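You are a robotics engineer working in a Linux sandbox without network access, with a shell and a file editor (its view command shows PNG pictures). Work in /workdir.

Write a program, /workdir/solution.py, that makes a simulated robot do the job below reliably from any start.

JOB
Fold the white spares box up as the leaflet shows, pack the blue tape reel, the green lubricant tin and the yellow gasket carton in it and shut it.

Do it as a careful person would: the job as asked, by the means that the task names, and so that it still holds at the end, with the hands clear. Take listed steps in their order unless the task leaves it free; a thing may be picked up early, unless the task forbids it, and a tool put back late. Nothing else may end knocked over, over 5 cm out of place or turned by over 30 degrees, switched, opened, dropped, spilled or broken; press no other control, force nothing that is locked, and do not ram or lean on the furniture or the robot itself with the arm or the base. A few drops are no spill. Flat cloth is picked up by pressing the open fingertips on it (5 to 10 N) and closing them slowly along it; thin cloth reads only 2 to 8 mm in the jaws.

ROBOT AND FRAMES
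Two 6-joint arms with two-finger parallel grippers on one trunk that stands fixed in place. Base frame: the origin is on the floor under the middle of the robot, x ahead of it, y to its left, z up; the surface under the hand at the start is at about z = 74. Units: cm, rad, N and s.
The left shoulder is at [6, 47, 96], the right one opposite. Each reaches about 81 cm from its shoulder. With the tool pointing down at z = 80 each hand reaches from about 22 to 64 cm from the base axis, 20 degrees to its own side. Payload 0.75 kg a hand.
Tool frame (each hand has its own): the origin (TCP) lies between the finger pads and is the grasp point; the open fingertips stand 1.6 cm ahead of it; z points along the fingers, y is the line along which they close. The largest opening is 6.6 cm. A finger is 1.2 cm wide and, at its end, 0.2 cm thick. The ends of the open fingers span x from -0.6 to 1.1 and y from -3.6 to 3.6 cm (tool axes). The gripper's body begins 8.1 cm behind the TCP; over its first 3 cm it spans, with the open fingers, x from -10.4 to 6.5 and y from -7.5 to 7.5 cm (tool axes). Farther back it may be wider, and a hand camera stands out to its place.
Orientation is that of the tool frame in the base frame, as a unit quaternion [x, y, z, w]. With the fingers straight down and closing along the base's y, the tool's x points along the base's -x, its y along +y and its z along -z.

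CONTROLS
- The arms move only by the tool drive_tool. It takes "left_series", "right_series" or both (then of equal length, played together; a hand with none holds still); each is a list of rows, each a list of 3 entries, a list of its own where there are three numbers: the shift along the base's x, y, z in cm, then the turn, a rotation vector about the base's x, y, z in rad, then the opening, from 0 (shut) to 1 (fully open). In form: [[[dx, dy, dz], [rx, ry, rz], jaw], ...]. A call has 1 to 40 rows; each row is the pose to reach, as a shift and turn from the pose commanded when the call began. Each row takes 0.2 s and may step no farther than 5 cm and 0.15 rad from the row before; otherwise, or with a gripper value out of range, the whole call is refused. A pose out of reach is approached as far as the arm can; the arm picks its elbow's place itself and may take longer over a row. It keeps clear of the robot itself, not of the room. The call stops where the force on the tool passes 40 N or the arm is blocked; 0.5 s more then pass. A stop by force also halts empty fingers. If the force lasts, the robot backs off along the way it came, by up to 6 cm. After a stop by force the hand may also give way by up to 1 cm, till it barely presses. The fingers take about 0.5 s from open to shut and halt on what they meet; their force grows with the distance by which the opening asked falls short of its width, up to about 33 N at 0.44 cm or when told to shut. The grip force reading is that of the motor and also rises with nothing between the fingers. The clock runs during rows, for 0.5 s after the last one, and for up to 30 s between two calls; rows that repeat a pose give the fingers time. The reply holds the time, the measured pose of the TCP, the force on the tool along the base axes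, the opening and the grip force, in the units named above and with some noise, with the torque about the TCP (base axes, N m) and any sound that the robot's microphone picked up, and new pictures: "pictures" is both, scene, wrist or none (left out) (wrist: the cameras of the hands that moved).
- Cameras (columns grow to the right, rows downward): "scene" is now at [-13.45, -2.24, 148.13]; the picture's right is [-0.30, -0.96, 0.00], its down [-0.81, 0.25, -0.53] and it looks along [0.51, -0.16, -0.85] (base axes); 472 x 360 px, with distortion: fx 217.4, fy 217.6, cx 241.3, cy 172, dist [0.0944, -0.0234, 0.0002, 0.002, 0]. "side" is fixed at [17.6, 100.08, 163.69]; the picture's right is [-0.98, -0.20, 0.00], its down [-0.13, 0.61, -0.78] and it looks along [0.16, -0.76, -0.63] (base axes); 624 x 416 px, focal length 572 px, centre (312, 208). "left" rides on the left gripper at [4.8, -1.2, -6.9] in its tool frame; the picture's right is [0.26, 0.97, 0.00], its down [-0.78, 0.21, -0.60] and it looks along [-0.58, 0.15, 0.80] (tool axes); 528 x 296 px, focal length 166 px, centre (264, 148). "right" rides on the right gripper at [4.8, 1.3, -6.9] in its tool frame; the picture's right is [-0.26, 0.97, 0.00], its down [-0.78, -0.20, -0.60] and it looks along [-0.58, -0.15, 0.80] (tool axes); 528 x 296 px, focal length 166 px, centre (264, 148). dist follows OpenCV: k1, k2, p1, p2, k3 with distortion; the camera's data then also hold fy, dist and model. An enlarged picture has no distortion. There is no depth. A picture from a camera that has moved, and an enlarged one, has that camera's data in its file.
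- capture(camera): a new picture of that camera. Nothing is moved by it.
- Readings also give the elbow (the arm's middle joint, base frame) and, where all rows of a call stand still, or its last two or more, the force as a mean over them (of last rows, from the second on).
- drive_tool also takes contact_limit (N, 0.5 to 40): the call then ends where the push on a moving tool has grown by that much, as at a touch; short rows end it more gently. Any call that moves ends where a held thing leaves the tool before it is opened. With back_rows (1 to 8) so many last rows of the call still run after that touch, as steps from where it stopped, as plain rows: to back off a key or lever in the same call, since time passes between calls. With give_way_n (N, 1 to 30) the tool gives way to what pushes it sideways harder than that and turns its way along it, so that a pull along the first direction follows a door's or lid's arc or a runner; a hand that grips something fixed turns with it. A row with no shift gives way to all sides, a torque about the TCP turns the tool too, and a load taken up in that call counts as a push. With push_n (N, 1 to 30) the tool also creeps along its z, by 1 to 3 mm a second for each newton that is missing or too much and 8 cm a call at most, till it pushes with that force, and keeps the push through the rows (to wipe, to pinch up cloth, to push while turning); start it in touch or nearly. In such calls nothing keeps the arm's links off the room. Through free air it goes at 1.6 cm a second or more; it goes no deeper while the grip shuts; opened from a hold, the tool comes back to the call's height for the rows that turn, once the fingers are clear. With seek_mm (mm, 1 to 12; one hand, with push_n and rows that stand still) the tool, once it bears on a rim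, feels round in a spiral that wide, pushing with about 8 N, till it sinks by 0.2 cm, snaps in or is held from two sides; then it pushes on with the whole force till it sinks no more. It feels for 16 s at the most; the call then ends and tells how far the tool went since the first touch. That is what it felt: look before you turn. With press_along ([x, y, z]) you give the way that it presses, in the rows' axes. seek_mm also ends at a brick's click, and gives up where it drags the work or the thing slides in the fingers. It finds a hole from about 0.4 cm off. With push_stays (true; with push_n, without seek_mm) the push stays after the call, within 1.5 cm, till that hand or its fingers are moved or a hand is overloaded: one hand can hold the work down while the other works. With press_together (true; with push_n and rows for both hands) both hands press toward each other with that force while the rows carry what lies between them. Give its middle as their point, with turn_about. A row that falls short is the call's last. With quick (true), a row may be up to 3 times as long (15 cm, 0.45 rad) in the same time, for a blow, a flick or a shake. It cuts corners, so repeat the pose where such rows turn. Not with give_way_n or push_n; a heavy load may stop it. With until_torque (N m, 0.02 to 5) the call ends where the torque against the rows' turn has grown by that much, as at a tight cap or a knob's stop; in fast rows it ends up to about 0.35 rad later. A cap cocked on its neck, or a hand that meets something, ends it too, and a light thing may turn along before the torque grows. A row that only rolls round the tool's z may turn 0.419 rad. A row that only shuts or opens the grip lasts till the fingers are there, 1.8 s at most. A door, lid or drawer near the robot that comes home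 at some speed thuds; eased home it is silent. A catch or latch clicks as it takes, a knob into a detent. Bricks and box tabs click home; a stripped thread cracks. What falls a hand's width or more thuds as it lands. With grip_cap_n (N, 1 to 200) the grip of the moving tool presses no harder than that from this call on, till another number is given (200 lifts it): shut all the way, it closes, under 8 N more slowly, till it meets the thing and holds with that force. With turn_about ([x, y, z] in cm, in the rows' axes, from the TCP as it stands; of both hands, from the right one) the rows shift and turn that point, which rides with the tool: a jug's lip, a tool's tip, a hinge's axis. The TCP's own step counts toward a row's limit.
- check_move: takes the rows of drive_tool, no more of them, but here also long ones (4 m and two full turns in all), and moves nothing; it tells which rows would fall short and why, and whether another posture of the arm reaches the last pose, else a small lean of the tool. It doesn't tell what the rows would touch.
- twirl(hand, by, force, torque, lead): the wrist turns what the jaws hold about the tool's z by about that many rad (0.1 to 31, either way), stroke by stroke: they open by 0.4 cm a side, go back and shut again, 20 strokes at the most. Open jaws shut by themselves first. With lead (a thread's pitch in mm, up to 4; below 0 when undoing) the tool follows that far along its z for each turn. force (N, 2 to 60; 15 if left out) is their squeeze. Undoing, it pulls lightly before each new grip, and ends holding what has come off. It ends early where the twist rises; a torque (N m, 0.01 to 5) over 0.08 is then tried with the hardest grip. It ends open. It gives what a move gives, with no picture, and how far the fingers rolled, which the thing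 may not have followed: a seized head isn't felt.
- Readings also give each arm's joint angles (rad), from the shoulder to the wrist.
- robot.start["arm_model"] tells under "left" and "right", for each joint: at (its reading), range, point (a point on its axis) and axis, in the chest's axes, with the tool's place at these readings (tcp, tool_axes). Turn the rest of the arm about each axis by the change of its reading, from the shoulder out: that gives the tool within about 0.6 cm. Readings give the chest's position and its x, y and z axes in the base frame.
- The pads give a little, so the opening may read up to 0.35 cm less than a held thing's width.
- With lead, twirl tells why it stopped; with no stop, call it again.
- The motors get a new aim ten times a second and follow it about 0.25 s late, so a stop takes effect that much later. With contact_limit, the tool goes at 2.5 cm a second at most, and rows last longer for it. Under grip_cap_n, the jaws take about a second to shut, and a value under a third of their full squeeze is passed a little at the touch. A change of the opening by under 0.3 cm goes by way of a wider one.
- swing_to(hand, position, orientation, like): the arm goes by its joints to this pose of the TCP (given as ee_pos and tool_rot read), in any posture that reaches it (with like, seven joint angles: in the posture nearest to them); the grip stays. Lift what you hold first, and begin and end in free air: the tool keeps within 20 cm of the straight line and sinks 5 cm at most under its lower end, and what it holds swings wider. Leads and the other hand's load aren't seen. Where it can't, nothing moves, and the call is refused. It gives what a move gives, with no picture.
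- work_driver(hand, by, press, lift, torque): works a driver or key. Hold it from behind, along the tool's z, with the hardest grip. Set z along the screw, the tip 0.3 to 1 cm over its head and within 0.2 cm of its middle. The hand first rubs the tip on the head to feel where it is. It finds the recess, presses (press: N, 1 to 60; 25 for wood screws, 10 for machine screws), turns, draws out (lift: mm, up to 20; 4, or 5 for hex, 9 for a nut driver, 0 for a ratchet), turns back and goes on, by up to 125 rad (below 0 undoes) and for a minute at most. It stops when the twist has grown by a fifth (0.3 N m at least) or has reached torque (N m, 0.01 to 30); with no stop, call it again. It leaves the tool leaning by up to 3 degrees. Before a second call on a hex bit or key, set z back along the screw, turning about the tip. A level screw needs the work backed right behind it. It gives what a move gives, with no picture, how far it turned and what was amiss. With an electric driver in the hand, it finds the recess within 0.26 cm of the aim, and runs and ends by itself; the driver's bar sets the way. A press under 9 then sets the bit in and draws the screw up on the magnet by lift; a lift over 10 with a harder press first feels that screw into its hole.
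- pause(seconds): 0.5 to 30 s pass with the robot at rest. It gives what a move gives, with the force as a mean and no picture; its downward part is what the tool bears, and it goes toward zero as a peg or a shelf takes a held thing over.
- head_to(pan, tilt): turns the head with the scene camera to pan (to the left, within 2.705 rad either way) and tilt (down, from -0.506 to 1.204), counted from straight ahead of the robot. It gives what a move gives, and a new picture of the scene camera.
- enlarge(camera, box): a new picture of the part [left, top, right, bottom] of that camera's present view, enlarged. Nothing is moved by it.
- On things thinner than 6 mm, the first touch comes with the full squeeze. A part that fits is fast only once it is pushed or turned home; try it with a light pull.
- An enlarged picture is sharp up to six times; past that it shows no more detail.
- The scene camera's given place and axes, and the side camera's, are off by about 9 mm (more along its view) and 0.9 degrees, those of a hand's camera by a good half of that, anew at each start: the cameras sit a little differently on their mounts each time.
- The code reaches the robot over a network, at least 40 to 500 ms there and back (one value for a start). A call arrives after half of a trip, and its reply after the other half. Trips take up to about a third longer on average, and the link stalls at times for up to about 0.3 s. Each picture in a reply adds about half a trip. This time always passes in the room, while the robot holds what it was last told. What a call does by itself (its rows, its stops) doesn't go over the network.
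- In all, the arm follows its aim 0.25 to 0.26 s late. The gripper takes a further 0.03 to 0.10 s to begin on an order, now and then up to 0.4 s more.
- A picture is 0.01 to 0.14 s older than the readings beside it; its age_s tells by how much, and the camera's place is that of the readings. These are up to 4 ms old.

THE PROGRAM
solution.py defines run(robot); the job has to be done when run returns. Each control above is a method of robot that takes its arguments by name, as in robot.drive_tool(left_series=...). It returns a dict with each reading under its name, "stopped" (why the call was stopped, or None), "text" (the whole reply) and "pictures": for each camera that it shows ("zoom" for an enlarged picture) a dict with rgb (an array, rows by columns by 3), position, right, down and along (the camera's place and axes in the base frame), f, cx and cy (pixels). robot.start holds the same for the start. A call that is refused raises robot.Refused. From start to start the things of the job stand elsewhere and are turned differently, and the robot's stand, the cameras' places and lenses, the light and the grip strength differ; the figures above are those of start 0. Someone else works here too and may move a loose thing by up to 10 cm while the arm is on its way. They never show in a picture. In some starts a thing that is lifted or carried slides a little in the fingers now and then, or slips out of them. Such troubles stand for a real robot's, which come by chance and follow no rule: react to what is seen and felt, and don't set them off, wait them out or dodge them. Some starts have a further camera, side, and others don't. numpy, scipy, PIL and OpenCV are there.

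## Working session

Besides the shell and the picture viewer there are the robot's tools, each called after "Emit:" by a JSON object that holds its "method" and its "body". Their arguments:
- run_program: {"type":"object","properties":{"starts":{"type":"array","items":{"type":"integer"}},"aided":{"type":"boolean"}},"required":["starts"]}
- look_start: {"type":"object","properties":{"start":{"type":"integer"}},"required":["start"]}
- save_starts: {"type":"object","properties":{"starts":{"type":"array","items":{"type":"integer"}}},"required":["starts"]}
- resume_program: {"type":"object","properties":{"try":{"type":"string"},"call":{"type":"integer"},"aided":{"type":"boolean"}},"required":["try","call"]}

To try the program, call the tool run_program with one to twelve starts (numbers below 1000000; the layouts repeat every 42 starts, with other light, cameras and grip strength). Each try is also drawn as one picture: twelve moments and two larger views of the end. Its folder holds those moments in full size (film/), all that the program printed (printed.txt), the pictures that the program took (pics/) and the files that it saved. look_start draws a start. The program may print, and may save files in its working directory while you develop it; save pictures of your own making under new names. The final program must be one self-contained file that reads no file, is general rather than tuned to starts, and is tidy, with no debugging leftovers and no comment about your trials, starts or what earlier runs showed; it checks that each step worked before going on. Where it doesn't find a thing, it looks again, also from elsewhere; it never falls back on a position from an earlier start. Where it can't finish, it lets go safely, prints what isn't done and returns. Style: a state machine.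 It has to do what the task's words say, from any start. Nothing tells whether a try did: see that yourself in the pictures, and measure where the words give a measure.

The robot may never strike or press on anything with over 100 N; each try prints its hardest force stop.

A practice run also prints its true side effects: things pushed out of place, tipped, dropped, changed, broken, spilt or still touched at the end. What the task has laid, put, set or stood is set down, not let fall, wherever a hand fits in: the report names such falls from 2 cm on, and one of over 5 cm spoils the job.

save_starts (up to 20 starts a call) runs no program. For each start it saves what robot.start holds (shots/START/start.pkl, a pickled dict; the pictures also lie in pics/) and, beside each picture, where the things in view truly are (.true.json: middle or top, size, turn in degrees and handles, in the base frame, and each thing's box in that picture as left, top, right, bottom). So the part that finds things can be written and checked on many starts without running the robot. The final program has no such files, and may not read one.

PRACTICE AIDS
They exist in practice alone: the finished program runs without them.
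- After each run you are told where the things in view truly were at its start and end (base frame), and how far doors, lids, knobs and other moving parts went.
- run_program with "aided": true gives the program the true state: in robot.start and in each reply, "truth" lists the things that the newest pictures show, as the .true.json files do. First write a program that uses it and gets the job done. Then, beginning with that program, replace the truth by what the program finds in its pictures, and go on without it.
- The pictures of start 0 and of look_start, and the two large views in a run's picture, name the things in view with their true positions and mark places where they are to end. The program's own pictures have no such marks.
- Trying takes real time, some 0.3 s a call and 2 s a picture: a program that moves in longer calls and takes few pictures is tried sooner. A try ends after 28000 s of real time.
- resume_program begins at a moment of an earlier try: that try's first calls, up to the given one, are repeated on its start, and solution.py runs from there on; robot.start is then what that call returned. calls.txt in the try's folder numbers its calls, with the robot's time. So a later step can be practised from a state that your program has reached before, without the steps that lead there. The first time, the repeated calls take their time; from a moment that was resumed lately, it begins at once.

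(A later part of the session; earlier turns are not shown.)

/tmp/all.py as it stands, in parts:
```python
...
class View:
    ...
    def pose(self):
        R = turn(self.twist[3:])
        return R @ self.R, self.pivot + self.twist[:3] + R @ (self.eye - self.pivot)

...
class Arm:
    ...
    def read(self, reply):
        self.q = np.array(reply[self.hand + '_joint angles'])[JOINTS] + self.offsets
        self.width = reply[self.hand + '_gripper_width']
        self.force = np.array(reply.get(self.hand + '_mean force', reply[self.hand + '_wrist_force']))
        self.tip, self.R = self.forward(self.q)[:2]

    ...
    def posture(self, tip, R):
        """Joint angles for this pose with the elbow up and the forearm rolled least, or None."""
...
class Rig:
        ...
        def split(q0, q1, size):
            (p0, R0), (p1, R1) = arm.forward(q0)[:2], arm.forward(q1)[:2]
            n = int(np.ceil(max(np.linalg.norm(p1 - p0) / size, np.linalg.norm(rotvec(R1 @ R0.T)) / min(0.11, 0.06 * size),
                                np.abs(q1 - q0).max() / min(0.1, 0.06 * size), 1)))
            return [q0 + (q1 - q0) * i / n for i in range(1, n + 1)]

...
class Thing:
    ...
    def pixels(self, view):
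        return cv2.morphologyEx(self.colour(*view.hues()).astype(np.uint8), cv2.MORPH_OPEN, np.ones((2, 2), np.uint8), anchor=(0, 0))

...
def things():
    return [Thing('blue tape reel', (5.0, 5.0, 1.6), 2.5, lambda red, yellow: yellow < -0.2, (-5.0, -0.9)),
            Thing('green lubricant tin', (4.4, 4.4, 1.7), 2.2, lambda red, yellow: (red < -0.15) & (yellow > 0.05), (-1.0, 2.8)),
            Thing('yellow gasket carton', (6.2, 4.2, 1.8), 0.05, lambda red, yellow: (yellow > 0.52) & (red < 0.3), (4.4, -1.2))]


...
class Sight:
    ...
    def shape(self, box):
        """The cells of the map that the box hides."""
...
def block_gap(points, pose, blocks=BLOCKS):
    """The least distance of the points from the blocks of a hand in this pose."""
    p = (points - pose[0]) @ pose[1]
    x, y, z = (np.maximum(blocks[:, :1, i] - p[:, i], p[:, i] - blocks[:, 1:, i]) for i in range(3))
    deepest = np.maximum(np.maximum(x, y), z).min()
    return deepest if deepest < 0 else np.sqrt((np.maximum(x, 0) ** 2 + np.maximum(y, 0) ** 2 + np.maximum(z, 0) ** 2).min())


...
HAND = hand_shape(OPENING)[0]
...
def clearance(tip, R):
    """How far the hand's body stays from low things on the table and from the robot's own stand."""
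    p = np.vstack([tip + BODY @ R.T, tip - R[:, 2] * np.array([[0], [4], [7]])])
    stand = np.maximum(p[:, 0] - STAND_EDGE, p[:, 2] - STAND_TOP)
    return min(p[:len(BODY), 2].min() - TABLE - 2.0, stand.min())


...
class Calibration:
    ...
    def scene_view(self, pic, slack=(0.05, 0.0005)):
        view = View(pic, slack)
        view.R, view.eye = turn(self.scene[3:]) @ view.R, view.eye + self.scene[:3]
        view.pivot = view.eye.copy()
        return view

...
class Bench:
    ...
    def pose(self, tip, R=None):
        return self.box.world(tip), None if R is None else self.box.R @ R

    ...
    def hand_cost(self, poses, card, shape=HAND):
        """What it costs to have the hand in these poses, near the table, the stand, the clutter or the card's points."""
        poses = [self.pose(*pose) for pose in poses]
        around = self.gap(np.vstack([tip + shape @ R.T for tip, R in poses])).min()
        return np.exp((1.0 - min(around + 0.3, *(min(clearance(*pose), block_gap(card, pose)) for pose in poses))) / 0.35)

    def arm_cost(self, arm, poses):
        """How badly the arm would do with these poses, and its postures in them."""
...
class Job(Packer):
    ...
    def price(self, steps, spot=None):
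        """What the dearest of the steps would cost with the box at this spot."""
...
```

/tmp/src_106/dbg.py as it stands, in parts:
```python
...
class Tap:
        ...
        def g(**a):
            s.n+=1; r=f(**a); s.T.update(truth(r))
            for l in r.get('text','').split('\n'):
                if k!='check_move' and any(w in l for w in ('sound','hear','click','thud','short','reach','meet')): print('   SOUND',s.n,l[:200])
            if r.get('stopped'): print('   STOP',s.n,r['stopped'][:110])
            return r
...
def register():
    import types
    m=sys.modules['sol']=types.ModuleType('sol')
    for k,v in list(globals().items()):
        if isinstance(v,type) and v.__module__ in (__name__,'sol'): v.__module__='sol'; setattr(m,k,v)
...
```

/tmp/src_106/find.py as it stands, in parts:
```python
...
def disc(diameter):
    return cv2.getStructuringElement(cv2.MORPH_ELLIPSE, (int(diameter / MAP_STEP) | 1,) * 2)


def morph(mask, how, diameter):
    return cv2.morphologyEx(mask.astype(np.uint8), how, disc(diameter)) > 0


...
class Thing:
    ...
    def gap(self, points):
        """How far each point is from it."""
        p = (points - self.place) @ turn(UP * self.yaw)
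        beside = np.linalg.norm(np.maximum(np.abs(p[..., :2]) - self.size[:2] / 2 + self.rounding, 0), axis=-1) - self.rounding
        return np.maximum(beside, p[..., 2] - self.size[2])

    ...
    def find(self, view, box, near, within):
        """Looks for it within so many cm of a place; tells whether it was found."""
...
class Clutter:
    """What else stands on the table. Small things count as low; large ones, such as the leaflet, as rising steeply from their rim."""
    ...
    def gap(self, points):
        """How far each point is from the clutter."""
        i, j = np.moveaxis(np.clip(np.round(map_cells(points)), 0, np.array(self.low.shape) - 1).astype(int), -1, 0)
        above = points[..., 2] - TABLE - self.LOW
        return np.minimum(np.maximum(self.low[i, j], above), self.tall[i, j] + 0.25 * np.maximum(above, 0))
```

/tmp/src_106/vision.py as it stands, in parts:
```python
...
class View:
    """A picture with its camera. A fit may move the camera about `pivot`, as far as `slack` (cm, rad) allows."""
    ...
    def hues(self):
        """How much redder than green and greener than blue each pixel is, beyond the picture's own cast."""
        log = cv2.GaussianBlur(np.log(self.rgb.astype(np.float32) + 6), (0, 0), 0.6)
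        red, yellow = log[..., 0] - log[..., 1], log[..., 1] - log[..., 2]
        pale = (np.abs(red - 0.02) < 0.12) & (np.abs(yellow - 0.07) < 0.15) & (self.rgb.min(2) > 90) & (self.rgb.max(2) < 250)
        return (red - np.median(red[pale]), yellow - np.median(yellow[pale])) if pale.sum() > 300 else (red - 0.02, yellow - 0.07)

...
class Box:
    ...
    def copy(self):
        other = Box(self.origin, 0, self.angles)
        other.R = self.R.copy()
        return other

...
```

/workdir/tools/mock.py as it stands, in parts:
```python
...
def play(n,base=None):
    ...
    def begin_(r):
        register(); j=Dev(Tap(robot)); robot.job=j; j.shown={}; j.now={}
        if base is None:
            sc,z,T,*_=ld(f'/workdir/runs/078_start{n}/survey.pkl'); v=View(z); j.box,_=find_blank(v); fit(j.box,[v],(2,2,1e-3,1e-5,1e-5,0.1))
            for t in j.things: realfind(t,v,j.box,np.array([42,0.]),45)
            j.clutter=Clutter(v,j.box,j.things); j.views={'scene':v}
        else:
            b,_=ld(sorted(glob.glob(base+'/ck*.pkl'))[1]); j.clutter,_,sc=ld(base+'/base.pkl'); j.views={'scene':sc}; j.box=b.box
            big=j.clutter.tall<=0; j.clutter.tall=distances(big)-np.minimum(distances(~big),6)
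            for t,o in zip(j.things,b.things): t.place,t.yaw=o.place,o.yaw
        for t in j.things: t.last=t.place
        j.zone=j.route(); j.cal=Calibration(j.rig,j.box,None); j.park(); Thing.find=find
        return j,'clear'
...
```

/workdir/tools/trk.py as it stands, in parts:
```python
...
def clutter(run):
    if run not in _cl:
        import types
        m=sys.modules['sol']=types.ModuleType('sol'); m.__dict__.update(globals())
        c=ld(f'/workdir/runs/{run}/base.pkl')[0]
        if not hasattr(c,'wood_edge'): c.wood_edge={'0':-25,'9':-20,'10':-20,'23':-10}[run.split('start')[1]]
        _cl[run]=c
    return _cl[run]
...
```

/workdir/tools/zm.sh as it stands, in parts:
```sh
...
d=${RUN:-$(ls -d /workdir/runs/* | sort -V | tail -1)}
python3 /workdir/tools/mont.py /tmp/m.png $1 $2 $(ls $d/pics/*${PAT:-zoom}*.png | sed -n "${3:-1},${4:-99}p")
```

```bash
cd /workdir && sed -n 28,74p src/work.py; sed -n 120,218p src/work.py
```

```text
def lifted(posture, by):
    """The posture with the hand about so many cm higher, by the shoulder alone."""
    return posture - by * np.array([0, 0.02, 0, 0, 0, 0])


class Bench:
    """The robot together with what it knows of the box. Places are in the box frame unless named otherwise."""

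    def __init__(self, robot):
        self.robot = robot
        self.rig = Rig(robot)
        self.left, self.right = (self.rig.arms[h] for h in HANDS)
        self.box = self.cal = self.clutter = self.scene = None
        self.things, self.views, self.attempts, self.too_dear = things(), {}, Counter(), TOO_DEAR
        self.chance = np.random.default_rng(0)
        self.outcomes, self.fixed, self.stale = [], {}, False      # what the last step may have done to the creases; those that are fast

    def rest(self, arm):
        """The posture in which an arm is out of the way and its camera looks at the work place from the side."""
        side = 1 if arm is self.left else -1
        return arm.posture(np.array([32, 2 + 36 * side, 105.0]), axes(lean(39, [0.1, -side]), [-0.1, side, 0]))

    def park(self, *arms):
        for arm in arms or (self.left, self.right):
            if np.abs(arm.goal - self.rest(arm)).max() > 0.15:
                self.travel(arm, self.rest(arm), OPENING)

    def capture(self, arm):
        return self.robot.capture(camera=arm.hand)['pictures'][arm.hand]

    def enlarge(self, points, margin=10, camera='scene'):
        px, size = self.views[camera].project(points), np.array(self.views[camera].rgb.shape[1::-1])
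        low = np.clip(px.min(0) - margin, 0, size - 30)
        high = np.clip(px.max(0) + margin, low + 30, size)
        return self.robot.enlarge(camera=camera, box=[int(v) for v in (*low, *high)])['pictures']['zoom']

    def sights(self, points, margin, arms):
        """Close views of these points from the head and from the hands at rest."""
        views = [self.cal.scene_view(self.enlarge(points, margin))]
        for arm in arms:
            if arm.hand not in self.views:
                self.views[arm.hand] = arm.view(self.capture(arm))
            views.append(arm.view(self.enlarge(points, margin, arm.hand), slack=(1.0, 0.03)))
        return [Sight(view, self.clutter) for view in views]

                        cal.fingers[arm.hand] = np.mean(mounts, 0)
                cal.refine([len(cal.shots) - 1])
            self.park(arm)
        seen = Counter(arm for arm, _, _ in cal.refine())
        print('calibrated', list(seen.values()))  #dev
        if min(seen[self.left], seen[self.right]) < 3:
            raise Failed("the hands' cameras do not make out the blank")

    # -- poses in the box frame
    def pose(self, tip, R=None):
        return self.box.world(tip), None if R is None else self.box.R @ R

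    def tip(self, arm, finger=0):
        return self.box.local(arm.finger(finger))

    def other(self, arm):
        return self.right if arm is self.left else self.left

    def gap(self, points, but=None):
        """How far points of the base frame are from the clutter and from the things that lie outside the box."""
        if self.clutter is None:
            return np.full(len(points), np.inf)
        others = [thing for thing in self.things if thing is not but and thing.place is not None and not thing.inside]
        return np.min([thing.gap(points) for thing in others + [self.clutter]], 0)

    def card_cost(self, *boxes):
        """What it costs to have the box lie like this, near the clutter or the robot's stand."""
        points = np.vstack([box.outline() for box in boxes])
        stand = np.maximum(points[:, 0] - STAND_EDGE + 2.0, TABLE + 3.0 - points[:, 2])
        return np.exp((1.2 - min(self.gap(points).min(), stand.min())) / 0.6)

    def hand_cost(self, poses, card, shape=HAND):
        """What it costs to have the hand in these poses, near the table, the stand, the clutter or the card's points."""
        poses = [self.pose(*pose) for pose in poses]
        around = self.gap(np.vstack([tip + shape @ R.T for tip, R in poses])).min()
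        return np.exp((1.0 - min(around + 0.3, *(min(clearance(*pose), block_gap(card, pose)) for pose in poses))) / 0.35)

    def arm_cost(self, arm, poses):
        """How badly the arm would do with these poses, and its postures in them."""
        path = [arm.posture(*self.pose(*poses[0]))]
        for pose in poses[1:]:
            path.append(None if path[-1] is None else arm.solve(*self.pose(*pose), path[-1]))
        if path[-1] is None:
            return np.inf, None
        q = np.array(path)
        margins = np.abs(arm.limits - q[..., None]).min(2) / [0.05, 0.06, 0.1, 0.2, 0.1, 0.3]
        costs = (3 * np.exp(-margins).sum(1) + np.exp((0.65 - q[:, 2]) / 0.15) + np.exp((0.3 - np.abs(q[:, 4])) / 0.1)
                 + (q[:, 3] / 2) ** 2)
        return costs.max() + 0.5 * np.abs(np.diff(q[:, 3])).sum(), q

    def rank(self, options, card, count=1, shape=HAND):
        """The cheapest of the options (cost, arm, poses, choice), each as (cost, arm, poses, choice, postures)."""
        options = sorted(((cost + self.hand_cost(poses, card, shape), *rest, poses, choice) for cost, *rest, poses, choice in options),
                         key=lambda o: o[0])
        best = []
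        for cost, arm, poses, choice in options:
            if cost > (best[-1][0] if len(best) == count else self.too_dear):
                break
            more, path = self.arm_cost(arm, poses)
            if cost + more < self.too_dear:
                best = sorted(best + [(cost + more, arm, poses, choice, path)], key=lambda o: o[0])[:count]
        return best

    def arm_gap(self, arm, q, width, other_q, other_width):
        """How far two arms in these postures stay apart."""
        a, b = arm.forward(q), self.other(arm).forward(other_q)
        forearms = [np.linspace(m[2][2], m[2][4], 9) for m in (a, b)]
        return min(hand_gap(a[:2], width, b[:2], other_width), block_gap(forearms[0], b[:2]) - 4, block_gap(forearms[1], a[:2]) - 4,
                   np.linalg.norm(forearms[0][:, None] - forearms[1], axis=2).min() - 8)

    def room(self, arm, q, width, card):
        """How far the arm in this posture stays from everything."""
        other, pose = self.other(arm), arm.forward(q)[:2]
        return min(clearance(*pose), block_gap(card, pose, np.vstack([BLOCKS, finger_blocks(width)])), pose[0][2] - TABLE - 2.5,
                   self.gap(pose[0] + HAND @ pose[1].T).min(), self.arm_gap(arm, q, width, other.q, other.width))

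    def travel(self, arm, q, width=None):
        """Goes by the joints to a posture in free air, by way of higher ones if need be."""
        width = arm.jaw * OPENING if width is None else width
        card = self.box.outline() if self.box else np.zeros((1, 3))
        wide = max(width, arm.width)

        ways = [[q]] + [[lifted(arm.goal, by), lifted(q, by), q] for by in (5, 10, 18)]
        ways += [[lifted(arm.goal, by), self.rest(arm), lifted(q, by), q] for by in (0, 10)]
        needed = min(1.5, self.room(arm, q, wide, card) - 0.3, self.room(arm, arm.goal, wide, card) - 0.3)
        best = (-np.inf, None)
        for way in ways:
            stops = [arm.goal] + way
            room = min(self.room(arm, p, wide, card) for a, b in zip(stops, stops[1:])
                       for p in np.linspace(a, b, int(np.abs(b - a).max() / 0.1) + 2))
            best = max(best, (room, way), key=lambda b: b[0])
            if room >= needed:
                break
        if best[0] < 0.8: print('   travel via', len(best[1]), round(best[0], 1), round(needed, 1))  #dev
        stopped = self.rig.follow(arm, best[1], step=3.5, width=width, push=np.zeros(3), hold=1)
        self.rig.anchor(arm)
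        if stopped:
            raise Failed(f'the {arm.hand} hand met something on its way')
```

```bash
cd /workdir && cat > /tmp/off.py <<'E'
import sys,pickle,builtins,os
os.makedirs('/tmp/offw',exist_ok=True); os.chdir('/tmp/offw')
src=''.join(open(f'/workdir/src/{n}.py').read() for n in 'head vision arm find track calib work steps job'.split())
src='\n'.join(l for l in src.split('\n') if not l.endswith('#final'))+open('/workdir/src/dbg.py').read()
exec(compile(src,'all','exec'),globals())
print=builtins.print
register()
def load(run,n):
    b,state=pickle.load(open(f'/workdir/runs/{run}/ck{n:04d}.pkl','rb'))
    b.clutter,b.zone,scene=pickle.load(open(f'/workdir/runs/{run}/base.pkl','rb')); b.views={'scene':scene}
    for t,f in zip(b.things,things()): t.colour=f.colour
    return b
E
cat > /tmp/a.py <<'E'
exec(open('/tmp/off.py').read())
b=load('115_start151',554)
print(b.too_dear,{k:round(v) for k,v in b.box.angles.items()}, b.right.offsets, b.left.offsets)
orig=b.rank
def rank(options,card,*a,**k):
    for c,arm,poses,ch in options:
        print(arm.hand,ch,'hand',round(b.hand_cost(poses,card),1),'arm',b.arm_cost(arm,poses)[0],[arm.posture(*b.pose(*p)) is not None for p in poses])
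    r=orig(options,card,*a,**k); print(len(r)); return r
b.rank=rank
print(b.price([b.roll]))
E
python3 /tmp/a.py
```

```text
225.0 {'sideR': 89, 'sideL': 90, 'earBR': 86, 'earBL': 86, 'earFR': 85, 'earFL': 86, 'front': 24, 'top': 18, 'inner': 18, 'back': 0, 'lid': 0, 'wingR': 0, 'wingL': 0, 'flap': 0, 'tilt': 0} [-0.01 -0.01  0.    0.05 -0.02 -0.09] [ 0.02  0.01 -0.   -0.07  0.   -0.01]
left (-3, 1, 0) hand 2732.8 arm inf [False, False, False, True, False, True]
left (-3, 1, -6) hand 3447.9 arm inf [False, False, False, True, False, True]
left (-3, 1, 6) hand 3831.9 arm inf [False, False, False, True, False, True]
left (-3, -1, 0) hand 2732.8 arm inf [False, False, False, True, False, True]
left (-3, -1, -6) hand 3447.9 arm inf [False, False, False, True, False, True]
left (-3, -1, 6) hand 3831.9 arm inf [False, False, False, True, False, True]
right (-3, 1, 0) hand 2732.8 arm inf [False, False, False, True, False, True]
right (-3, 1, -6) hand 3447.9 arm inf [False, False, False, True, False, False]
right (-3, 1, 6) hand 3831.9 arm inf [False, False, False, True, False, True]
right (-3, -1, 0) hand 2732.8 arm 4.728717856870377 [True, True, True, True, True, True]
right (-3, -1, -6) hand 3447.9 arm inf [True, True, True, True, True, False]
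right (-3, -1, 6) hand 3831.9 arm 4.141299714172387 [True, True, True, True, True, True]
0
inf
```

```bash
cd /workdir && cat > /tmp/a.py <<'E'
exec(open('/tmp/off.py').read())
b=load('115_start151',554)
print([(t.name,t.place) for t in b.things])
orig=b.rank
def rank(options,card,*a,**k):
    c,arm,poses,ch=options[-1]
    for p in poses:
        p=b.pose(*p); P=p[0]+HAND@p[1].T; g=b.gap(P)
        print(p[0],clearance(*p),block_gap(card,p),g.min(),P[g.argmin()],b.clutter.gap(P).min())
    return orig(options,card,*a,**k)
b.rank=rank
print(b.price([b.roll]))
print(vars(b.clutter).keys())
E
python3 /tmp/a.py; grep -n "class Clutter" -A45 src/find.py; grep -n "class Thing" -A85 src/find.py; grep -E "thing|move|Could" runs/115_start151/log.txt | head -24 | cut -c1-170
```

```text
[('blue tape reel', array([ 36.36, -40.03,  74.03])), ('green lubricant tin', array([ 54.74, -17.42,  74.03])), ('yellow gasket carton', array([ 62.06, -40.16,  74.03]))]
[31.35 -7.02 83.23] 3.596444065279787 10.883537531906102 -2.18789029490708 [ 30.68 -21.23  86.65] -2.18789029490708
[31.22 -4.02 77.23] 2.2502681233564203 4.554829196390231 -1.3241116746635684 [ 30.91 -21.87  90.1 ] -1.3241116746635684
[30.96  1.66 79.77] 2.9156185210047596 2.839084918771193 3.215018525396234 [ 30.49 -17.82  94.26] 3.215018525396234
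[30.99  0.98 75.93] 2.7442706070375067 3.620867463619761 8.5 [30.28 -8.43 85.28] 8.5
[31.01  0.68 78.19] 2.9397449618841023 2.331996647241877 2.180998890854917 [ 30.52 -18.46  93.12] 2.180998890854917
[31.05 -0.28 75.92] 2.3278992201229585 4.292488167283074 12.25 [30.28 -4.69 87.07] 12.25
inf
dict_keys(['seen', 'wood_edge', 'tall', 'low'])
141:class Clutter:
142-    """What else stands on the table. Small things count as low; large ones, such as the leaflet, as rising steeply from their rim."""
143-    LOW = 3.4
144-
145-    def __init__(self, view, box, things):
146-        points = map_points(TABLE)
147-        px = view.project(points)
148-        light, red, yellow = (view.sample(image, px) for image in (view.light, *view.hues()))
149-        hidden = STAND_EDGE + (STAND_EDGE - view.eye[0]) * (STAND_TOP - TABLE) / (view.eye[2] - STAND_TOP)
150-        self.seen = view.inside(px) & (points[..., 0] > hidden)
151-        own = np.zeros(light.shape, np.uint8)
152-        for solid in [box.world(np.c_[p[3], np.zeros(len(p[3]))]) for p in PANELS.values()] + [t.solid(t.place, t.yaw) for t in things]:
153-            cv2.fillConvexPoly(own, cv2.convexHull(np.round(map_cells(view.on_table(solid))[:, ::-1]).astype(np.int32)), 1)
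154-        known = self.seen & ~morph(own, cv2.MORPH_DILATE, 2.2)
155-        wood = (red > 0.09) & (yellow > 0.03) & (yellow < 0.5)
156-        near = known & (points[..., 0] < 58)
157-        grey_bench = (wood & near).sum(0) < 0.3 * near.sum(0)
158-        self.wood_edge = MAP_Y[0] + MAP_STEP * np.argmax(np.cumsum(np.where(grey_bench, 1, -1) * near.any(0)))
159-        benches = (near & grey_bench, near & wood)
160-        light, red, yellow = (image - np.where(grey_bench, *(np.median(image[bench]) if bench.any() else 0 for bench in benches))
161-                              for image in (light, red, yellow))
162-        rough = cv2.morphologyEx(light, cv2.MORPH_GRADIENT, disc(0.75))
163-        bare_grey = (np.hypot(red, yellow) < 0.075) & (light < 0.35) & (rough < 0.13)
164-        free = np.where(grey_bench, bare_grey, wood & (rough < 0.24)) & (light > -0.8)
165-        seam = morph(np.tile(grey_bench, (len(light), 1)), cv2.MORPH_GRADIENT, 3)
166-        taken = morph(known & ~seam & ~morph(free | ~known, cv2.MORPH_OPEN, 2.25), cv2.MORPH_OPEN, 1.75)
167-        large = morph(taken, cv2.MORPH_OPEN, 9)
168-        self.tall = distances(large) - np.minimum(distances(~large), 6)
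169-        first = int(map_cells([hidden, 0])[0]) + 1
170-        taken[:first] = taken[first:first + int(6 / MAP_STEP)].any(0)
171-        self.low = distances(taken)
172-
173-    def gap(self, points):
174-        """How far each point is from the clutter."""
175-        i, j = np.moveaxis(np.clip(np.round(map_cells(points)), 0, np.array(self.low.shape) - 1).astype(int), -1, 0)
176-        above = points[..., 2] - TABLE - self.LOW
177-        return np.minimum(np.maximum(self.low[i, j], above), self.tall[i, j] + 0.25 * np.maximum(above, 0))
55:class Thing:
56-    """One of the things to pack: a flat block with rounded corners, told by its colour. Its place is under its middle."""
57-
58-    def __init__(self, name, size, rounding, colour, slot):
59-        self.name, self.size, self.rounding, self.colour, self.slot = name, np.array(size), rounding, colour, np.array(slot)
60-        self.round, self.radius = rounding > 1, np.mean(size[:2]) / 2 + (rounding < 1)
61-        self.place, self.yaw, self.inside = None, 0.0, False
62-
63-    def solid(self, place, yaw):
64-        """Points round its lower and upper rim."""
65-        a = np.linspace(0, 2 * np.pi, 32, endpoint=False) + 0.1
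66-        out = np.c_[np.cos(a), np.sin(a)]
67-        rim = np.sign(out) * (self.size[:2] / 2 - self.rounding) + self.rounding * out
68-        return np.vstack([np.c_[rim, np.full(len(a), h)] for h in (0, self.size[2])]) @ turn(UP * yaw).T + place
69-
70-    def gap(self, points):
71-        """How far each point is from it."""
72-        p = (points - self.place) @ turn(UP * self.yaw)
73-        beside = np.linalg.norm(np.maximum(np.abs(p[..., :2]) - self.size[:2] / 2 + self.rounding, 0), axis=-1) - self.rounding
74-        return np.maximum(beside, p[..., 2] - self.size[2])
75-
76-    def pixels(self, view):
77-        return cv2.morphologyEx(self.colour(*view.hues()).astype(np.uint8), cv2.MORPH_OPEN, np.ones((2, 2), np.uint8), anchor=(0, 0))
78-
79-    def guesses(self, view, mask, near, within):
80-        """The places and turns at which its top best covers the pixels of its colour."""
81-        points = map_points(TABLE + 0.8 * self.size[2])
82-        px = view.project(points)
83-        top = morph((view.sample(mask, px) > 0) & view.inside(px), cv2.MORPH_CLOSE, 1.0).astype(np.float32)
84-        cells = MAP_STEP * np.dstack([*np.mgrid[-22:23, -22:23], np.full((45, 45), -99)])
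85-        probe, scores = copy(self), []
86-        yaws = [0.0] if self.round else np.radians(np.arange(0, 180, 15))
87-        for probe.place, probe.yaw in product([np.zeros(3)], yaws):
88-            gap = probe.gap(cells)
89-            kernel = (gap < 0) - 1.0 * ((gap > 0.7) & (gap < 1.7))
90-            scores.append(cv2.filter2D(top, -1, kernel / np.sum(gap < 0)))
91-        score = np.max(scores, 0) * (np.linalg.norm(points[..., :2] - near[:2], axis=2) < within)
92-        for _ in range(4):
93-            cell = np.unravel_index(np.argmax(score), score.shape)
94-            if score[cell] < 0.3:
95-                return
96-            yield points[cell] * [1, 1, 0], yaws[np.argmax([s[cell] for s in scores])]
97-            score[np.linalg.norm(points - points[cell], axis=2) < 3] = 0
98-
99-    def match(self, view, mask, place, yaw):
100-        """Moves its outline onto that of the coloured patch there: (misfit in cm, place, turn)."""
101-        window = np.zeros(mask.shape, np.uint8)
102-        grown = place + (self.solid(place, yaw) - place) * [1.3, 1.3, 1]
103-        cv2.fillConvexPoly(window, cv2.convexHull(np.round(view.project(grown)).astype(np.int32)), 1)
104-        patch = np.argwhere(mask & window)[:, ::-1]
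105-        if len(patch) < 20:
106-            return np.inf, place, yaw
107-        a = np.linspace(0, 2 * np.pi, 36, endpoint=False)
108-        ways = np.array([np.cos(a), np.sin(a)])
109-        scale = np.linalg.norm(place - view.eye) / view.f[0]
110-
111-        def reach(x):
112-            return scale * (view.project(self.solid(np.r_[x[:2], place[2]], x[2])) @ ways).max(0)
113-
114-        seen, x = scale * ((patch @ ways).max(0) + 0.5), np.r_[place[:2], yaw]
115-        for _ in range(10):
116-            miss = seen - reach(x)
117-            miss -= np.clip(np.median(miss[:18] + miss[18:]) / 2, -scale, 0)      # a blurred rim loses its colour
118-            J = np.array([reach(x + 0.02 * e) - reach(x - 0.02 * e) for e in np.eye(3)]).T / 0.04
119-            weight = 1 / (1 + (miss / 0.15) ** 2)
120-            x += np.linalg.solve(J.T @ (J * weight[:, None]) + 0.3 * np.eye(3), J.T @ (weight * miss))
121-        return np.mean(np.minimum(np.abs(miss), 0.8)), np.r_[x[:2], place[2]], x[2]
122-
123-    def find(self, view, box, near, within):
124-        """Looks for it within so many cm of a place; tells whether it was found."""
125-        mask = self.pixels(view)
126-        found = [self.match(view, mask, place + (box.origin[2] + CARD * box.holds(place)) * UP, yaw)
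127-                 for place, yaw in self.guesses(view, mask, near, within)]
128-        misfit, place, yaw = min(found, key=lambda f: f[0], default=(np.inf, None, 0))
129-        self.misfits = [round(float(f[0]), 2) for f in found]  #dev
130-        if misfit < 0.3:
131-            self.place, self.yaw, self.inside = place, yaw, box.holds(place)
132-        return misfit < 0.3
133-
134-
135-def things():
136-    return [Thing('blue tape reel', (5.0, 5.0, 1.6), 2.5, lambda red, yellow: yellow < -0.2, (-5.0, -0.9)),
137-            Thing('green lubricant tin', (4.4, 4.4, 1.7), 2.2, lambda red, yellow: (red < -0.15) & (yellow > 0.05), (-1.0, 2.8)),
138-            Thing('yellow gasket carton', (6.2, 4.2, 1.8), 0.05, lambda red, yellow: (yellow > 0.52) & (red < 0.3), (4.4, -1.2))]
139-
140-
   thing blue tape reel [44.94 -8.11 74.03] [0.15, 0.55, 0.44, 0.28] err [0.62 0.25] 0 local [21.78 17.76  0.  ]
   thing green lubricant tin [34.19 -3.55 74.03] [0.09] err [0.66 0.11] 0 local [21.44  6.08  0.  ]
   thing yellow gasket carton [55.67 -2.62 74.03] [0.12, 0.46, 0.23] err [0.55 0.24] -1 local [12.76 25.76  0.  ]
   move green lubricant tin right 3.2 [34.19 -3.55 74.03] -> [ 54.5  -17.5   74.03] spin 0.25 [ 0.  0. -1.]
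   thing green lubricant tin [33.67 -3.84 74.03] [0.04] err [ 0.14 -0.18] 0 local [21.9   5.71  0.  ]
   thing green lubricant tin [ 54.74 -17.42  74.03] [0.06] err [ 0.22 -0.16] 0 local [26.88 30.28  0.  ]
   move blue tape reel right 2.6 [44.94 -8.11 74.03] -> [ 36.5  -40.    74.03] spin -1.26 [ 0. -0. -1.]
   thing blue tape reel [44.31 -8.48 74.03] [0.11] err [-0.02 -0.12] 0 local [22.29 17.31 -0.  ]
   thing blue tape reel [ 36.36 -40.03  74.03] [0.1, 0.19, 0.53] err [ 0.33 -0.16] 0 local [54.55 21.43 -0.  ]
Could not clear the work place: no hand can reach to move the yellow gasket carton
   move yellow gasket carton left 26.5 [55.67 -2.62 74.03] -> [47.   -8.5  74.03] spin -0.15 [ 0.49 -0.3  -0.82]
   thing yellow gasket carton [55.39 -2.88 74.03] [0.04, 0.4, 0.41] err [ 0.26 -0.02] 1 local [13.03 25.58 -0.  ]
   thing yellow gasket carton [46.81 -8.51 74.03] [0.04, 0.39, 0.39] err [ 0.28 -0.05] 0 local [21.4  19.65 -0.  ]
   move yellow gasket carton right 4.5 [46.81 -8.51 74.03] -> [ 62.   -40.    74.03] spin 0.07 [ 0.19 -0.09 -0.98]
   thing yellow gasket carton [46.66 -8.63 74.03] [0.19, 0.43] err [ 0.13 -0.16] -2 local [21.56 19.55 -0.  ]
   thing yellow gasket carton [ 62.06 -40.16  74.03] [0.04, 0.39] err [ 0.33 -0.19] -1 local [45.29 45.41 -0.  ]
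Could not roll the front wall home: there is no spot at which the hands reach
Could not roll the front wall home: there is no spot at which the hands reach
Could not roll the front wall home: there is no spot at which the hands reach
Could not roll the front wall home: there is no spot at which the hands reach
Could not roll the front wall home: there is no spot at which the hands reach
Could not roll the front wall home: there is no spot at which the hands reach
Could not roll the front wall home: there is no spot at which the hands reach
Could not roll the front wall home: there is no spot at which the hands reach
```

```bash
cd /workdir && sed -n 1,54p src/find.py; cat > /tmp/m.py <<'E'
exec(open('/tmp/off.py').read())
import glob
ims=[]
for d in sorted(glob.glob('/workdir/runs/115_*')):
    c=pickle.load(open(d+'/base.pkl','rb'))[0]
    im=np.zeros(c.low.shape+(3,),np.uint8)+60; im[c.seen]=200; im[c.low<=0]=(200,100,0); im[c.tall<=0]=(0,0,255)
    im=np.ascontiguousarray(im[::-1,::-1]); im=cv2.resize(im,None,fx=0.7,fy=0.7); cv2.putText(im,d.split('start')[1],(5,20),0,0.6,(0,255,255),2); ims.append(im)
cv2.imwrite('/tmp/m.png',np.vstack([np.hstack(ims[i:i+3]) for i in range(0,12,3)]))
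E
python3 /tmp/m.py; ls runs/115_start151/pics | sed -n 1,40p | tr '\n' ' '
```

```text
# ---------------------------------------------------------------- finding things on the table
MAP_X, MAP_Y, MAP_STEP = (5.0, 80.0), (-45.0, 65.0), 0.25
STAND_EDGE, STAND_TOP = 19.5, 85.5


def map_points(height):
    x, y = np.meshgrid(np.arange(*MAP_X, MAP_STEP), np.arange(*MAP_Y, MAP_STEP), indexing='ij')
    return np.dstack([x, y, np.full_like(x, height)])


def map_cells(points):
    return (np.asarray(points)[..., :2] - [MAP_X[0], MAP_Y[0]]) / MAP_STEP


def disc(diameter):
    return cv2.getStructuringElement(cv2.MORPH_ELLIPSE, (int(diameter / MAP_STEP) | 1,) * 2)


def morph(mask, how, diameter):
    return cv2.morphologyEx(mask.astype(np.uint8), how, disc(diameter)) > 0


def distances(mask):
    return cv2.distanceTransform((~mask).astype(np.uint8), cv2.DIST_L2, 5) * MAP_STEP


def find_blank(view):
    """The flat blank, as the turn and place at which its outline best parts white from table brown."""
    px = view.project(map_points(TABLE + CARD))
    light, brown = view.sample(view.light, px), view.sample(view.brown, px)
    seen = view.inside(px)
    white_level = np.percentile(light[seen], 95)
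    white = (light > white_level - 0.45) & seen
    table = (brown > np.median(brown[white]) + 0.25) & ~white & seen
    half = int(30 / MAP_STEP)
    white, table = (np.pad(m.astype(np.float32), half) for m in (white, table))
    best = (-np.inf,)
    for yaw in np.radians(np.arange(-180, 180, 4)):
        shape = np.zeros((2 * half + 1,) * 2, np.uint8)
        for _, _, _, outline in PANELS.values():
            corners = np.array(outline) @ turn([0, 0, yaw])[:2, :2].T / MAP_STEP + half
            cv2.fillPoly(shape, [np.round(corners[:, ::-1]).astype(np.int32)], 1)
        ring = (cv2.dilate(shape, np.ones((13, 13), np.uint8)) - shape).astype(np.float32)
        shape = shape.astype(np.float32)
        score = (cv2.matchTemplate(white, 0.3 * shape - ring, cv2.TM_CCORR)
                 + cv2.matchTemplate(table, ring - 1.5 * shape, cv2.TM_CCORR))
        i, j = np.unravel_index(np.argmax(score), score.shape)
        if score[i, j] > best[0]:
            best = (score[i, j], MAP_X[0] + i * MAP_STEP, MAP_Y[0] + j * MAP_STEP, yaw)
    return Box([best[1], best[2], TABLE], best[3])


000_left.json 000_left.png 000_right.json 000_right.png 000_scene.json 000_scene.png 000_side.json 000_side.png 005_scene.json 005_scene.png 006_zoom.json 006_zoom.png 007_left.json 007_left.png 009_zoom.json 009_zoom.png 010_left.json 010_left.png 012_zoom.json 012_zoom.png 013_left.json 013_left.png 015_left.json 015_left.png 017_left.json 017_left.png 020_right.json 020_right.png 022_zoom.json 022_zoom.png 023_right.json 023_right.png 025_zoom.json 025_zoom.png 026_right.json 026_right.png 028_zoom.json 028_zoom.png 029_right.json 029_right.png 
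```

View /tmp/m.png

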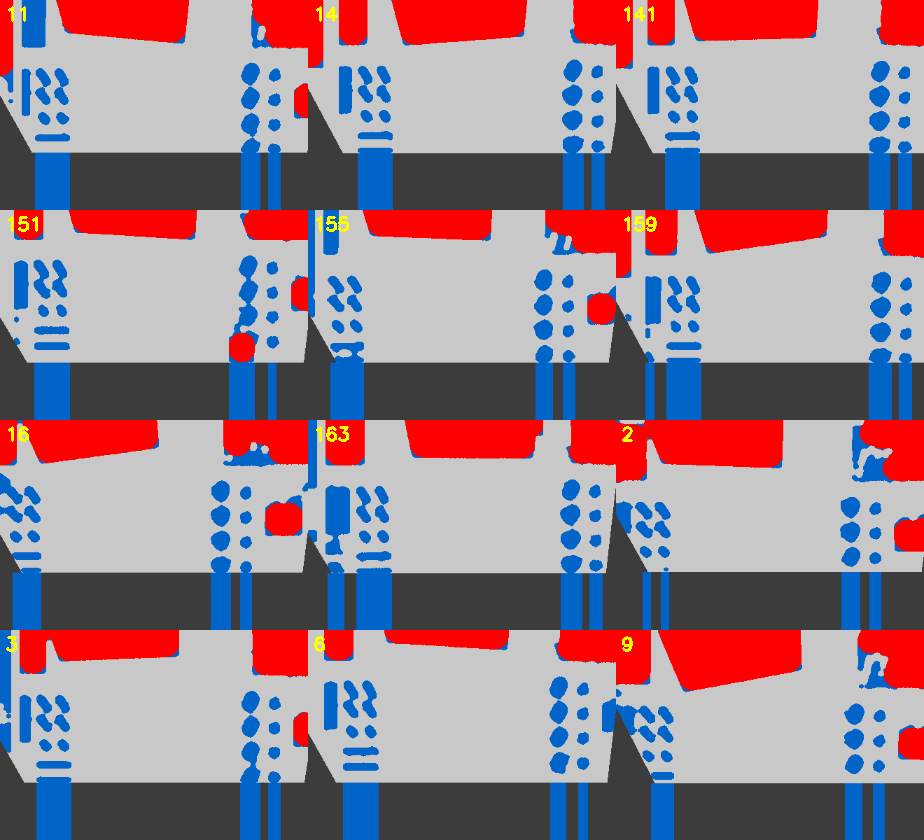

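```bash
cd /workdir && ls runs/115_start151/pics | grep png | sed -n 18,26p | tr '\n' ' '; echo; ls runs/115_start155/pics | grep png | tail -12 | tr '\n' ' '; python3 - <<'E'
import cv2,glob,numpy as np
z=[f for f in sorted(glob.glob('/workdir/runs/115_start151/pics/*zoom.png')) if int(f.split('/')[-1][:3])>30][0]
l=sorted(glob.glob('/workdir/runs/115_start155/pics/*left.png'))[-1]
a,b=cv2.imread(z),cv2.imread(l); print(z,l,a.shape,b.shape)
b=cv2.resize(b,(int(b.shape[1]*a.shape[0]/b.shape[0]),a.shape[0]))
cv2.imwrite('/tmp/m.png',np.hstack([a,b]))
E
```

```text
026_right.png 028_zoom.png 029_right.png 031_zoom.png 032_right.png 034_zoom.png 037_zoom.png 040_right.png 066_right.png 
243_zoom.png 245_left.png 262_left.png 264_zoom.png 265_zoom.png 266_zoom.png 268_left.png 273_zoom.png 274_zoom.png 275_zoom.png 277_left.png 299_left.png /workdir/runs/115_start151/pics/031_zoom.png /workdir/runs/115_start155/pics/299_left.png (296, 528, 3) (296, 528, 3)
```

View /tmp/m.png

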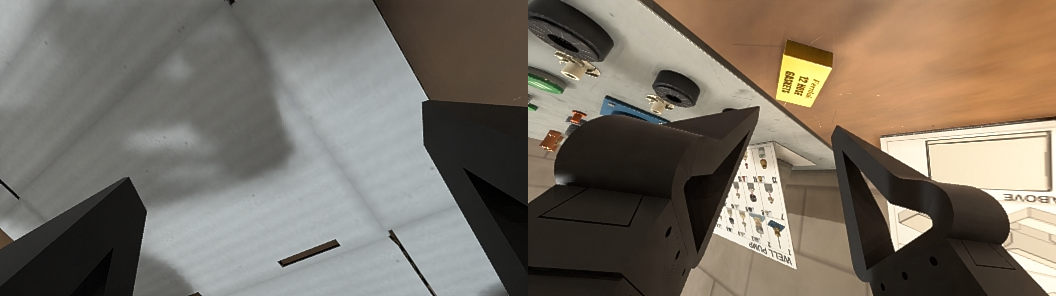

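```bash
cd /workdir && cat > /tmp/m.py <<'E'
exec(open('/tmp/off.py').read())
import json
a=cv2.imread('/workdir/runs/115_start151/pics/037_zoom.png')
f='/workdir/runs/115_start155/pics/299_left'
j=json.load(open(f+'.json')); print(j)
rgb=cv2.imread(f+'.png')[...,::-1].copy()
v=View({**j,'rgb':rgb}); r,y=v.hues(); m=things()[2].pixels(v)
b=rgb[...,::-1].copy(); b[m>0]=(255,0,255)
for p in [(90,270),(55,285),(40,250),(60,320),(80,240)]: print(p,r[p].round(2),y[p].round(2))
a=cv2.resize(a,None,fx=1.6,fy=1.6); b=cv2.copyMakeBorder(b,0,a.shape[0]-b.shape[0],0,0,0)
cv2.imwrite('/tmp/m.png',np.hstack([a,b]))
E
python3 /tmp/m.py; grep -n "def hues" -A12 src/vision.py
```

```text
{'position': [41.61, 4.17, 86.32], 'right': [0.6499, 0.7531, -0.1031], 'down': [0.3152, -0.1436, 0.9381], 'along': [0.6917, -0.6421, -0.3306], 'f': 165.5, 'cx': 264.0, 'cy': 148.0, 'age_s': 0.019}
(90, 270) 0.12 0.78
(55, 285) 0.37 1.44
(40, 250) 0.28 0.22
(60, 320) 0.23 0.22
(80, 240) 0.25 0.23
127:    def hues(self):
128-        """How much redder than green and greener than blue each pixel is, beyond the picture's own cast."""
129-        log = cv2.GaussianBlur(np.log(self.rgb.astype(np.float32) + 6), (0, 0), 0.6)
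130-        red, yellow = log[..., 0] - log[..., 1], log[..., 1] - log[..., 2]
131-        pale = (np.abs(red - 0.02) < 0.12) & (np.abs(yellow - 0.07) < 0.15) & (self.rgb.min(2) > 90) & (self.rgb.max(2) < 250)
132-        return (red - np.median(red[pale]), yellow - np.median(yellow[pale])) if pale.sum() > 300 else (red - 0.02, yellow - 0.07)
133-
134-    def pose(self):
135-        R = turn(self.twist[3:])
136-        return R @ self.R, self.pivot + self.twist[:3] + R @ (self.eye - self.pivot)
137-
138-    def project(self, points):
139-        R, eye = self.pose()
```

View /tmp/m.png

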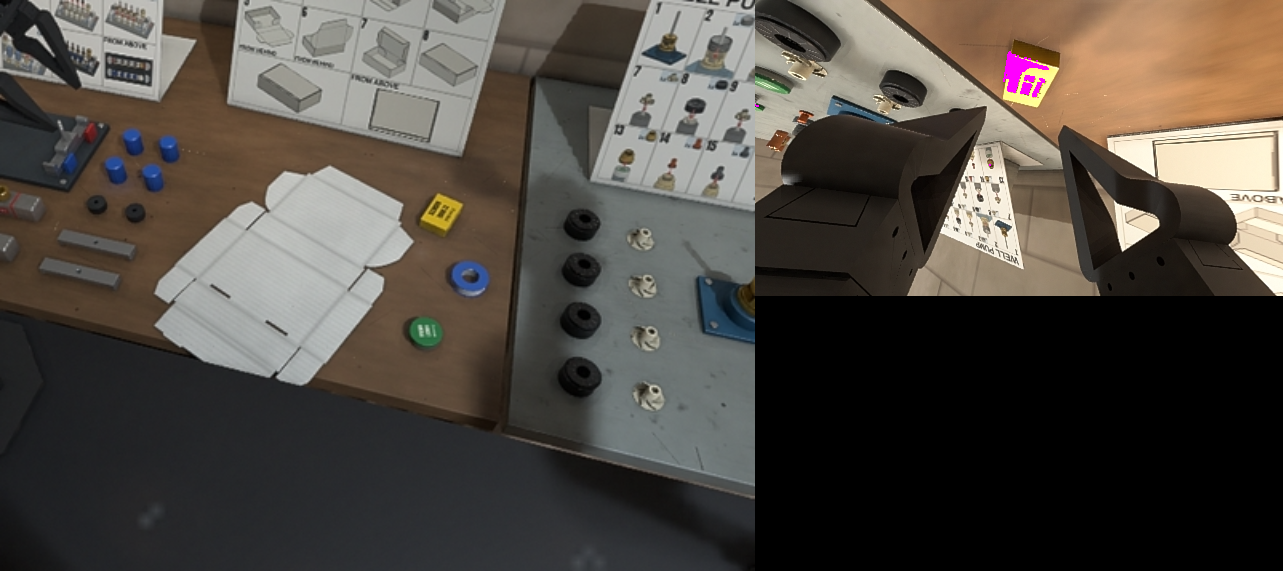

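```bash
cd /workdir && python3 - <<'E'
p='src/find.py'; s=open(p).read()
s=s.replace("""        large = morph(taken, cv2.MORPH_OPEN, 9)
""","""        shade = cv2.blur(((light < -0.4) & (np.hypot(red, yellow) < 0.2)).astype(np.float32), disc(7).shape) > 0.7
        large = morph(taken & ~shade, cv2.MORPH_OPEN, 9)
""")
open(p,'w').write(s)
E
cat > /tmp/m.py <<'E'
exec(open('/tmp/off.py').read())
import glob,json
ims=[]
for d in sorted(glob.glob('/workdir/runs/115_*'))+sorted(glob.glob('/workdir/runs/09[1-7]_*')):
    try:
        n=int(sorted(glob.glob(d+'/ck*.pkl'))[1][-8:-4]); b=load(d.split('/')[-1],n)
    except Exception as e: continue
    z=[f for f in sorted(glob.glob(d+'/pics/0*zoom.png')) if json.load(open(f[:-3]+'json'))['position'][2]>135][1]
    j=json.load(open(z[:-3]+'json')); rgb=cv2.imread(z)[...,::-1].copy()
    old=b.clutter; c=Clutter(b.cal.scene_view({**j,'rgb':rgb}),b.box,b.things)
    im=np.zeros(c.low.shape+(3,),np.uint8)+60; im[c.seen]=200; im[c.low<=0]=(200,100,0); im[old.tall<=0]=(0,255,0); im[c.tall<=0]=(0,0,255)
    im=np.ascontiguousarray(im[::-1,::-1][:230]); im=cv2.resize(im,None,fx=0.45,fy=0.45); cv2.putText(im,d.split('start')[1],(70,70),0,0.5,(0,0,0),1); ims.append(im)
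ims+=[0*ims[0]]*(-len(ims)%7)
cv2.imwrite('/tmp/m.png',np.vstack([np.hstack(ims[i:i+7]) for i in range(0,len(ims),7)]))
E
python3 /tmp/m.py
```

```text
Traceback (most recent call last):
  File "/tmp/m.py", line 8, in <module>
    z=[f for f in sorted(glob.glob(d+'/pics/0*zoom.png')) if json.load(open(f[:-3]+'json'))['position'][2]>135][1]
      ~~~~~~~~~~~~~~~~~~~~~~~~~~~~~~~~~~~~~~~~~~~~~~~~~~~~~~~~~~~~~~~~~~~~~~~~~~~~~~~~~~~~~~~~~~~~~~~~~~~~~~~~~^^^
IndexError: list index out of range
```

View /tmp/m.png

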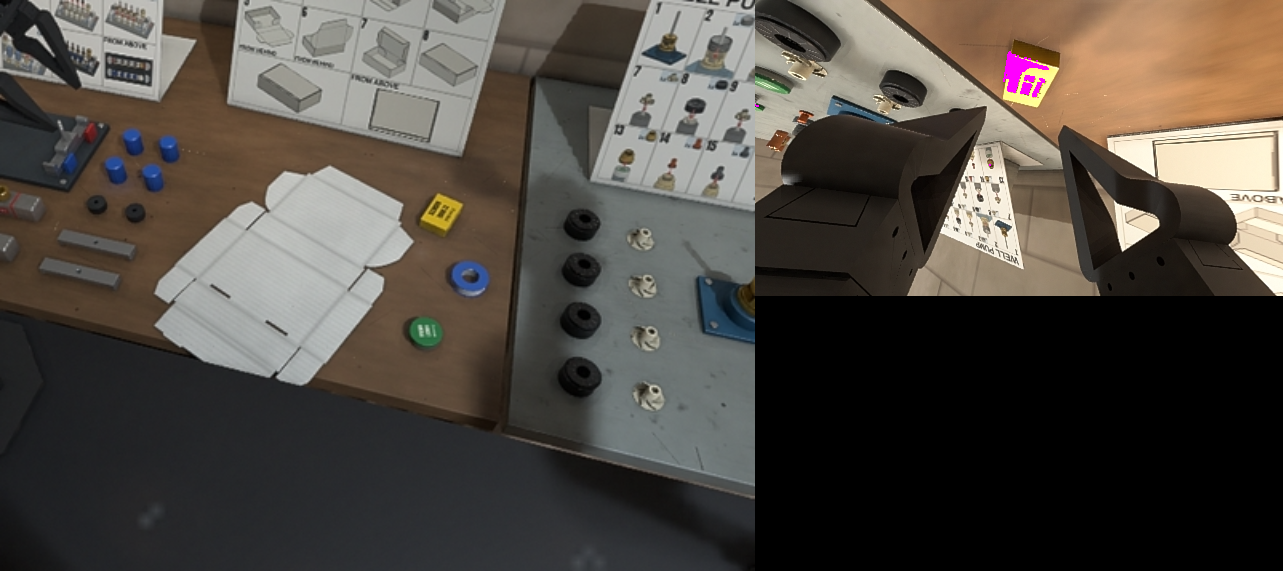

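```bash
cd /workdir && sed -i "s|    except Exception as e: continue|    except Exception as e: continue\n    if n>70: continue|" /tmp/m.py && python3 /tmp/m.py
```

```text
Traceback (most recent call last):
  File "/tmp/m.py", line 9, in <module>
    z=[f for f in sorted(glob.glob(d+'/pics/0*zoom.png')) if json.load(open(f[:-3]+'json'))['position'][2]>135][1]
      ~~~~~~~~~~~~~~~~~~~~~~~~~~~~~~~~~~~~~~~~~~~~~~~~~~~~~~~~~~~~~~~~~~~~~~~~~~~~~~~~~~~~~~~~~~~~~~~~~~~~~~~~~^^^
IndexError: list index out of range
```

View /tmp/m.png

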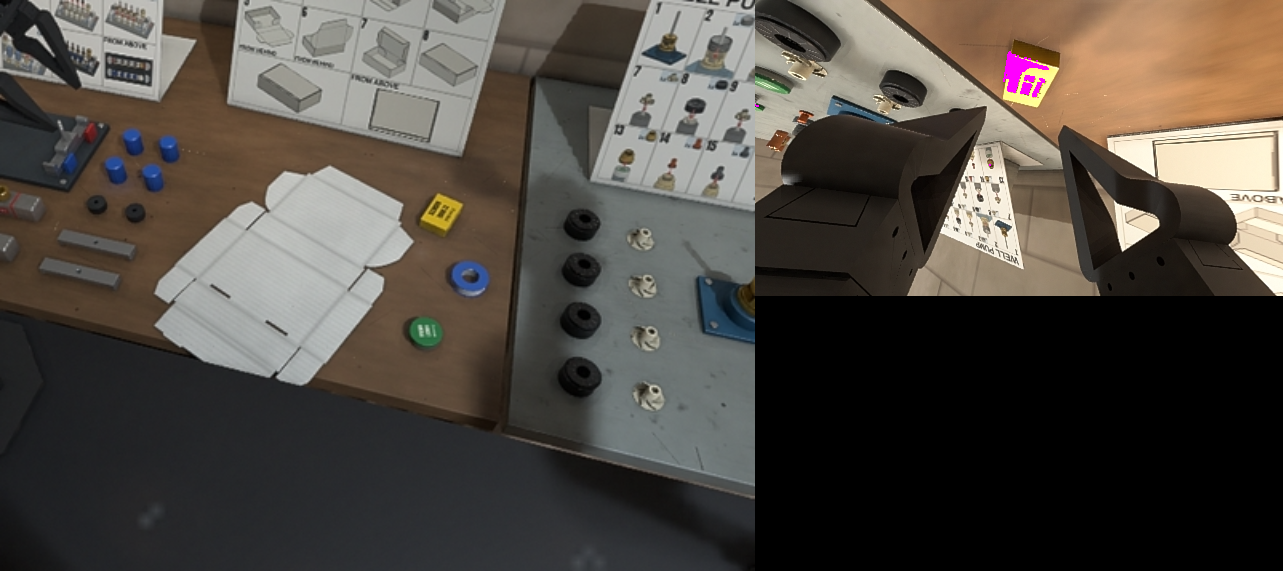

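```bash
cd /workdir && sed -i "s|>135\]\[1\]|>135][1:2]\n    if not z: continue\n    z=z[0]|" /tmp/m.py && python3 /tmp/m.py && echo ok
```

```text
ok
```

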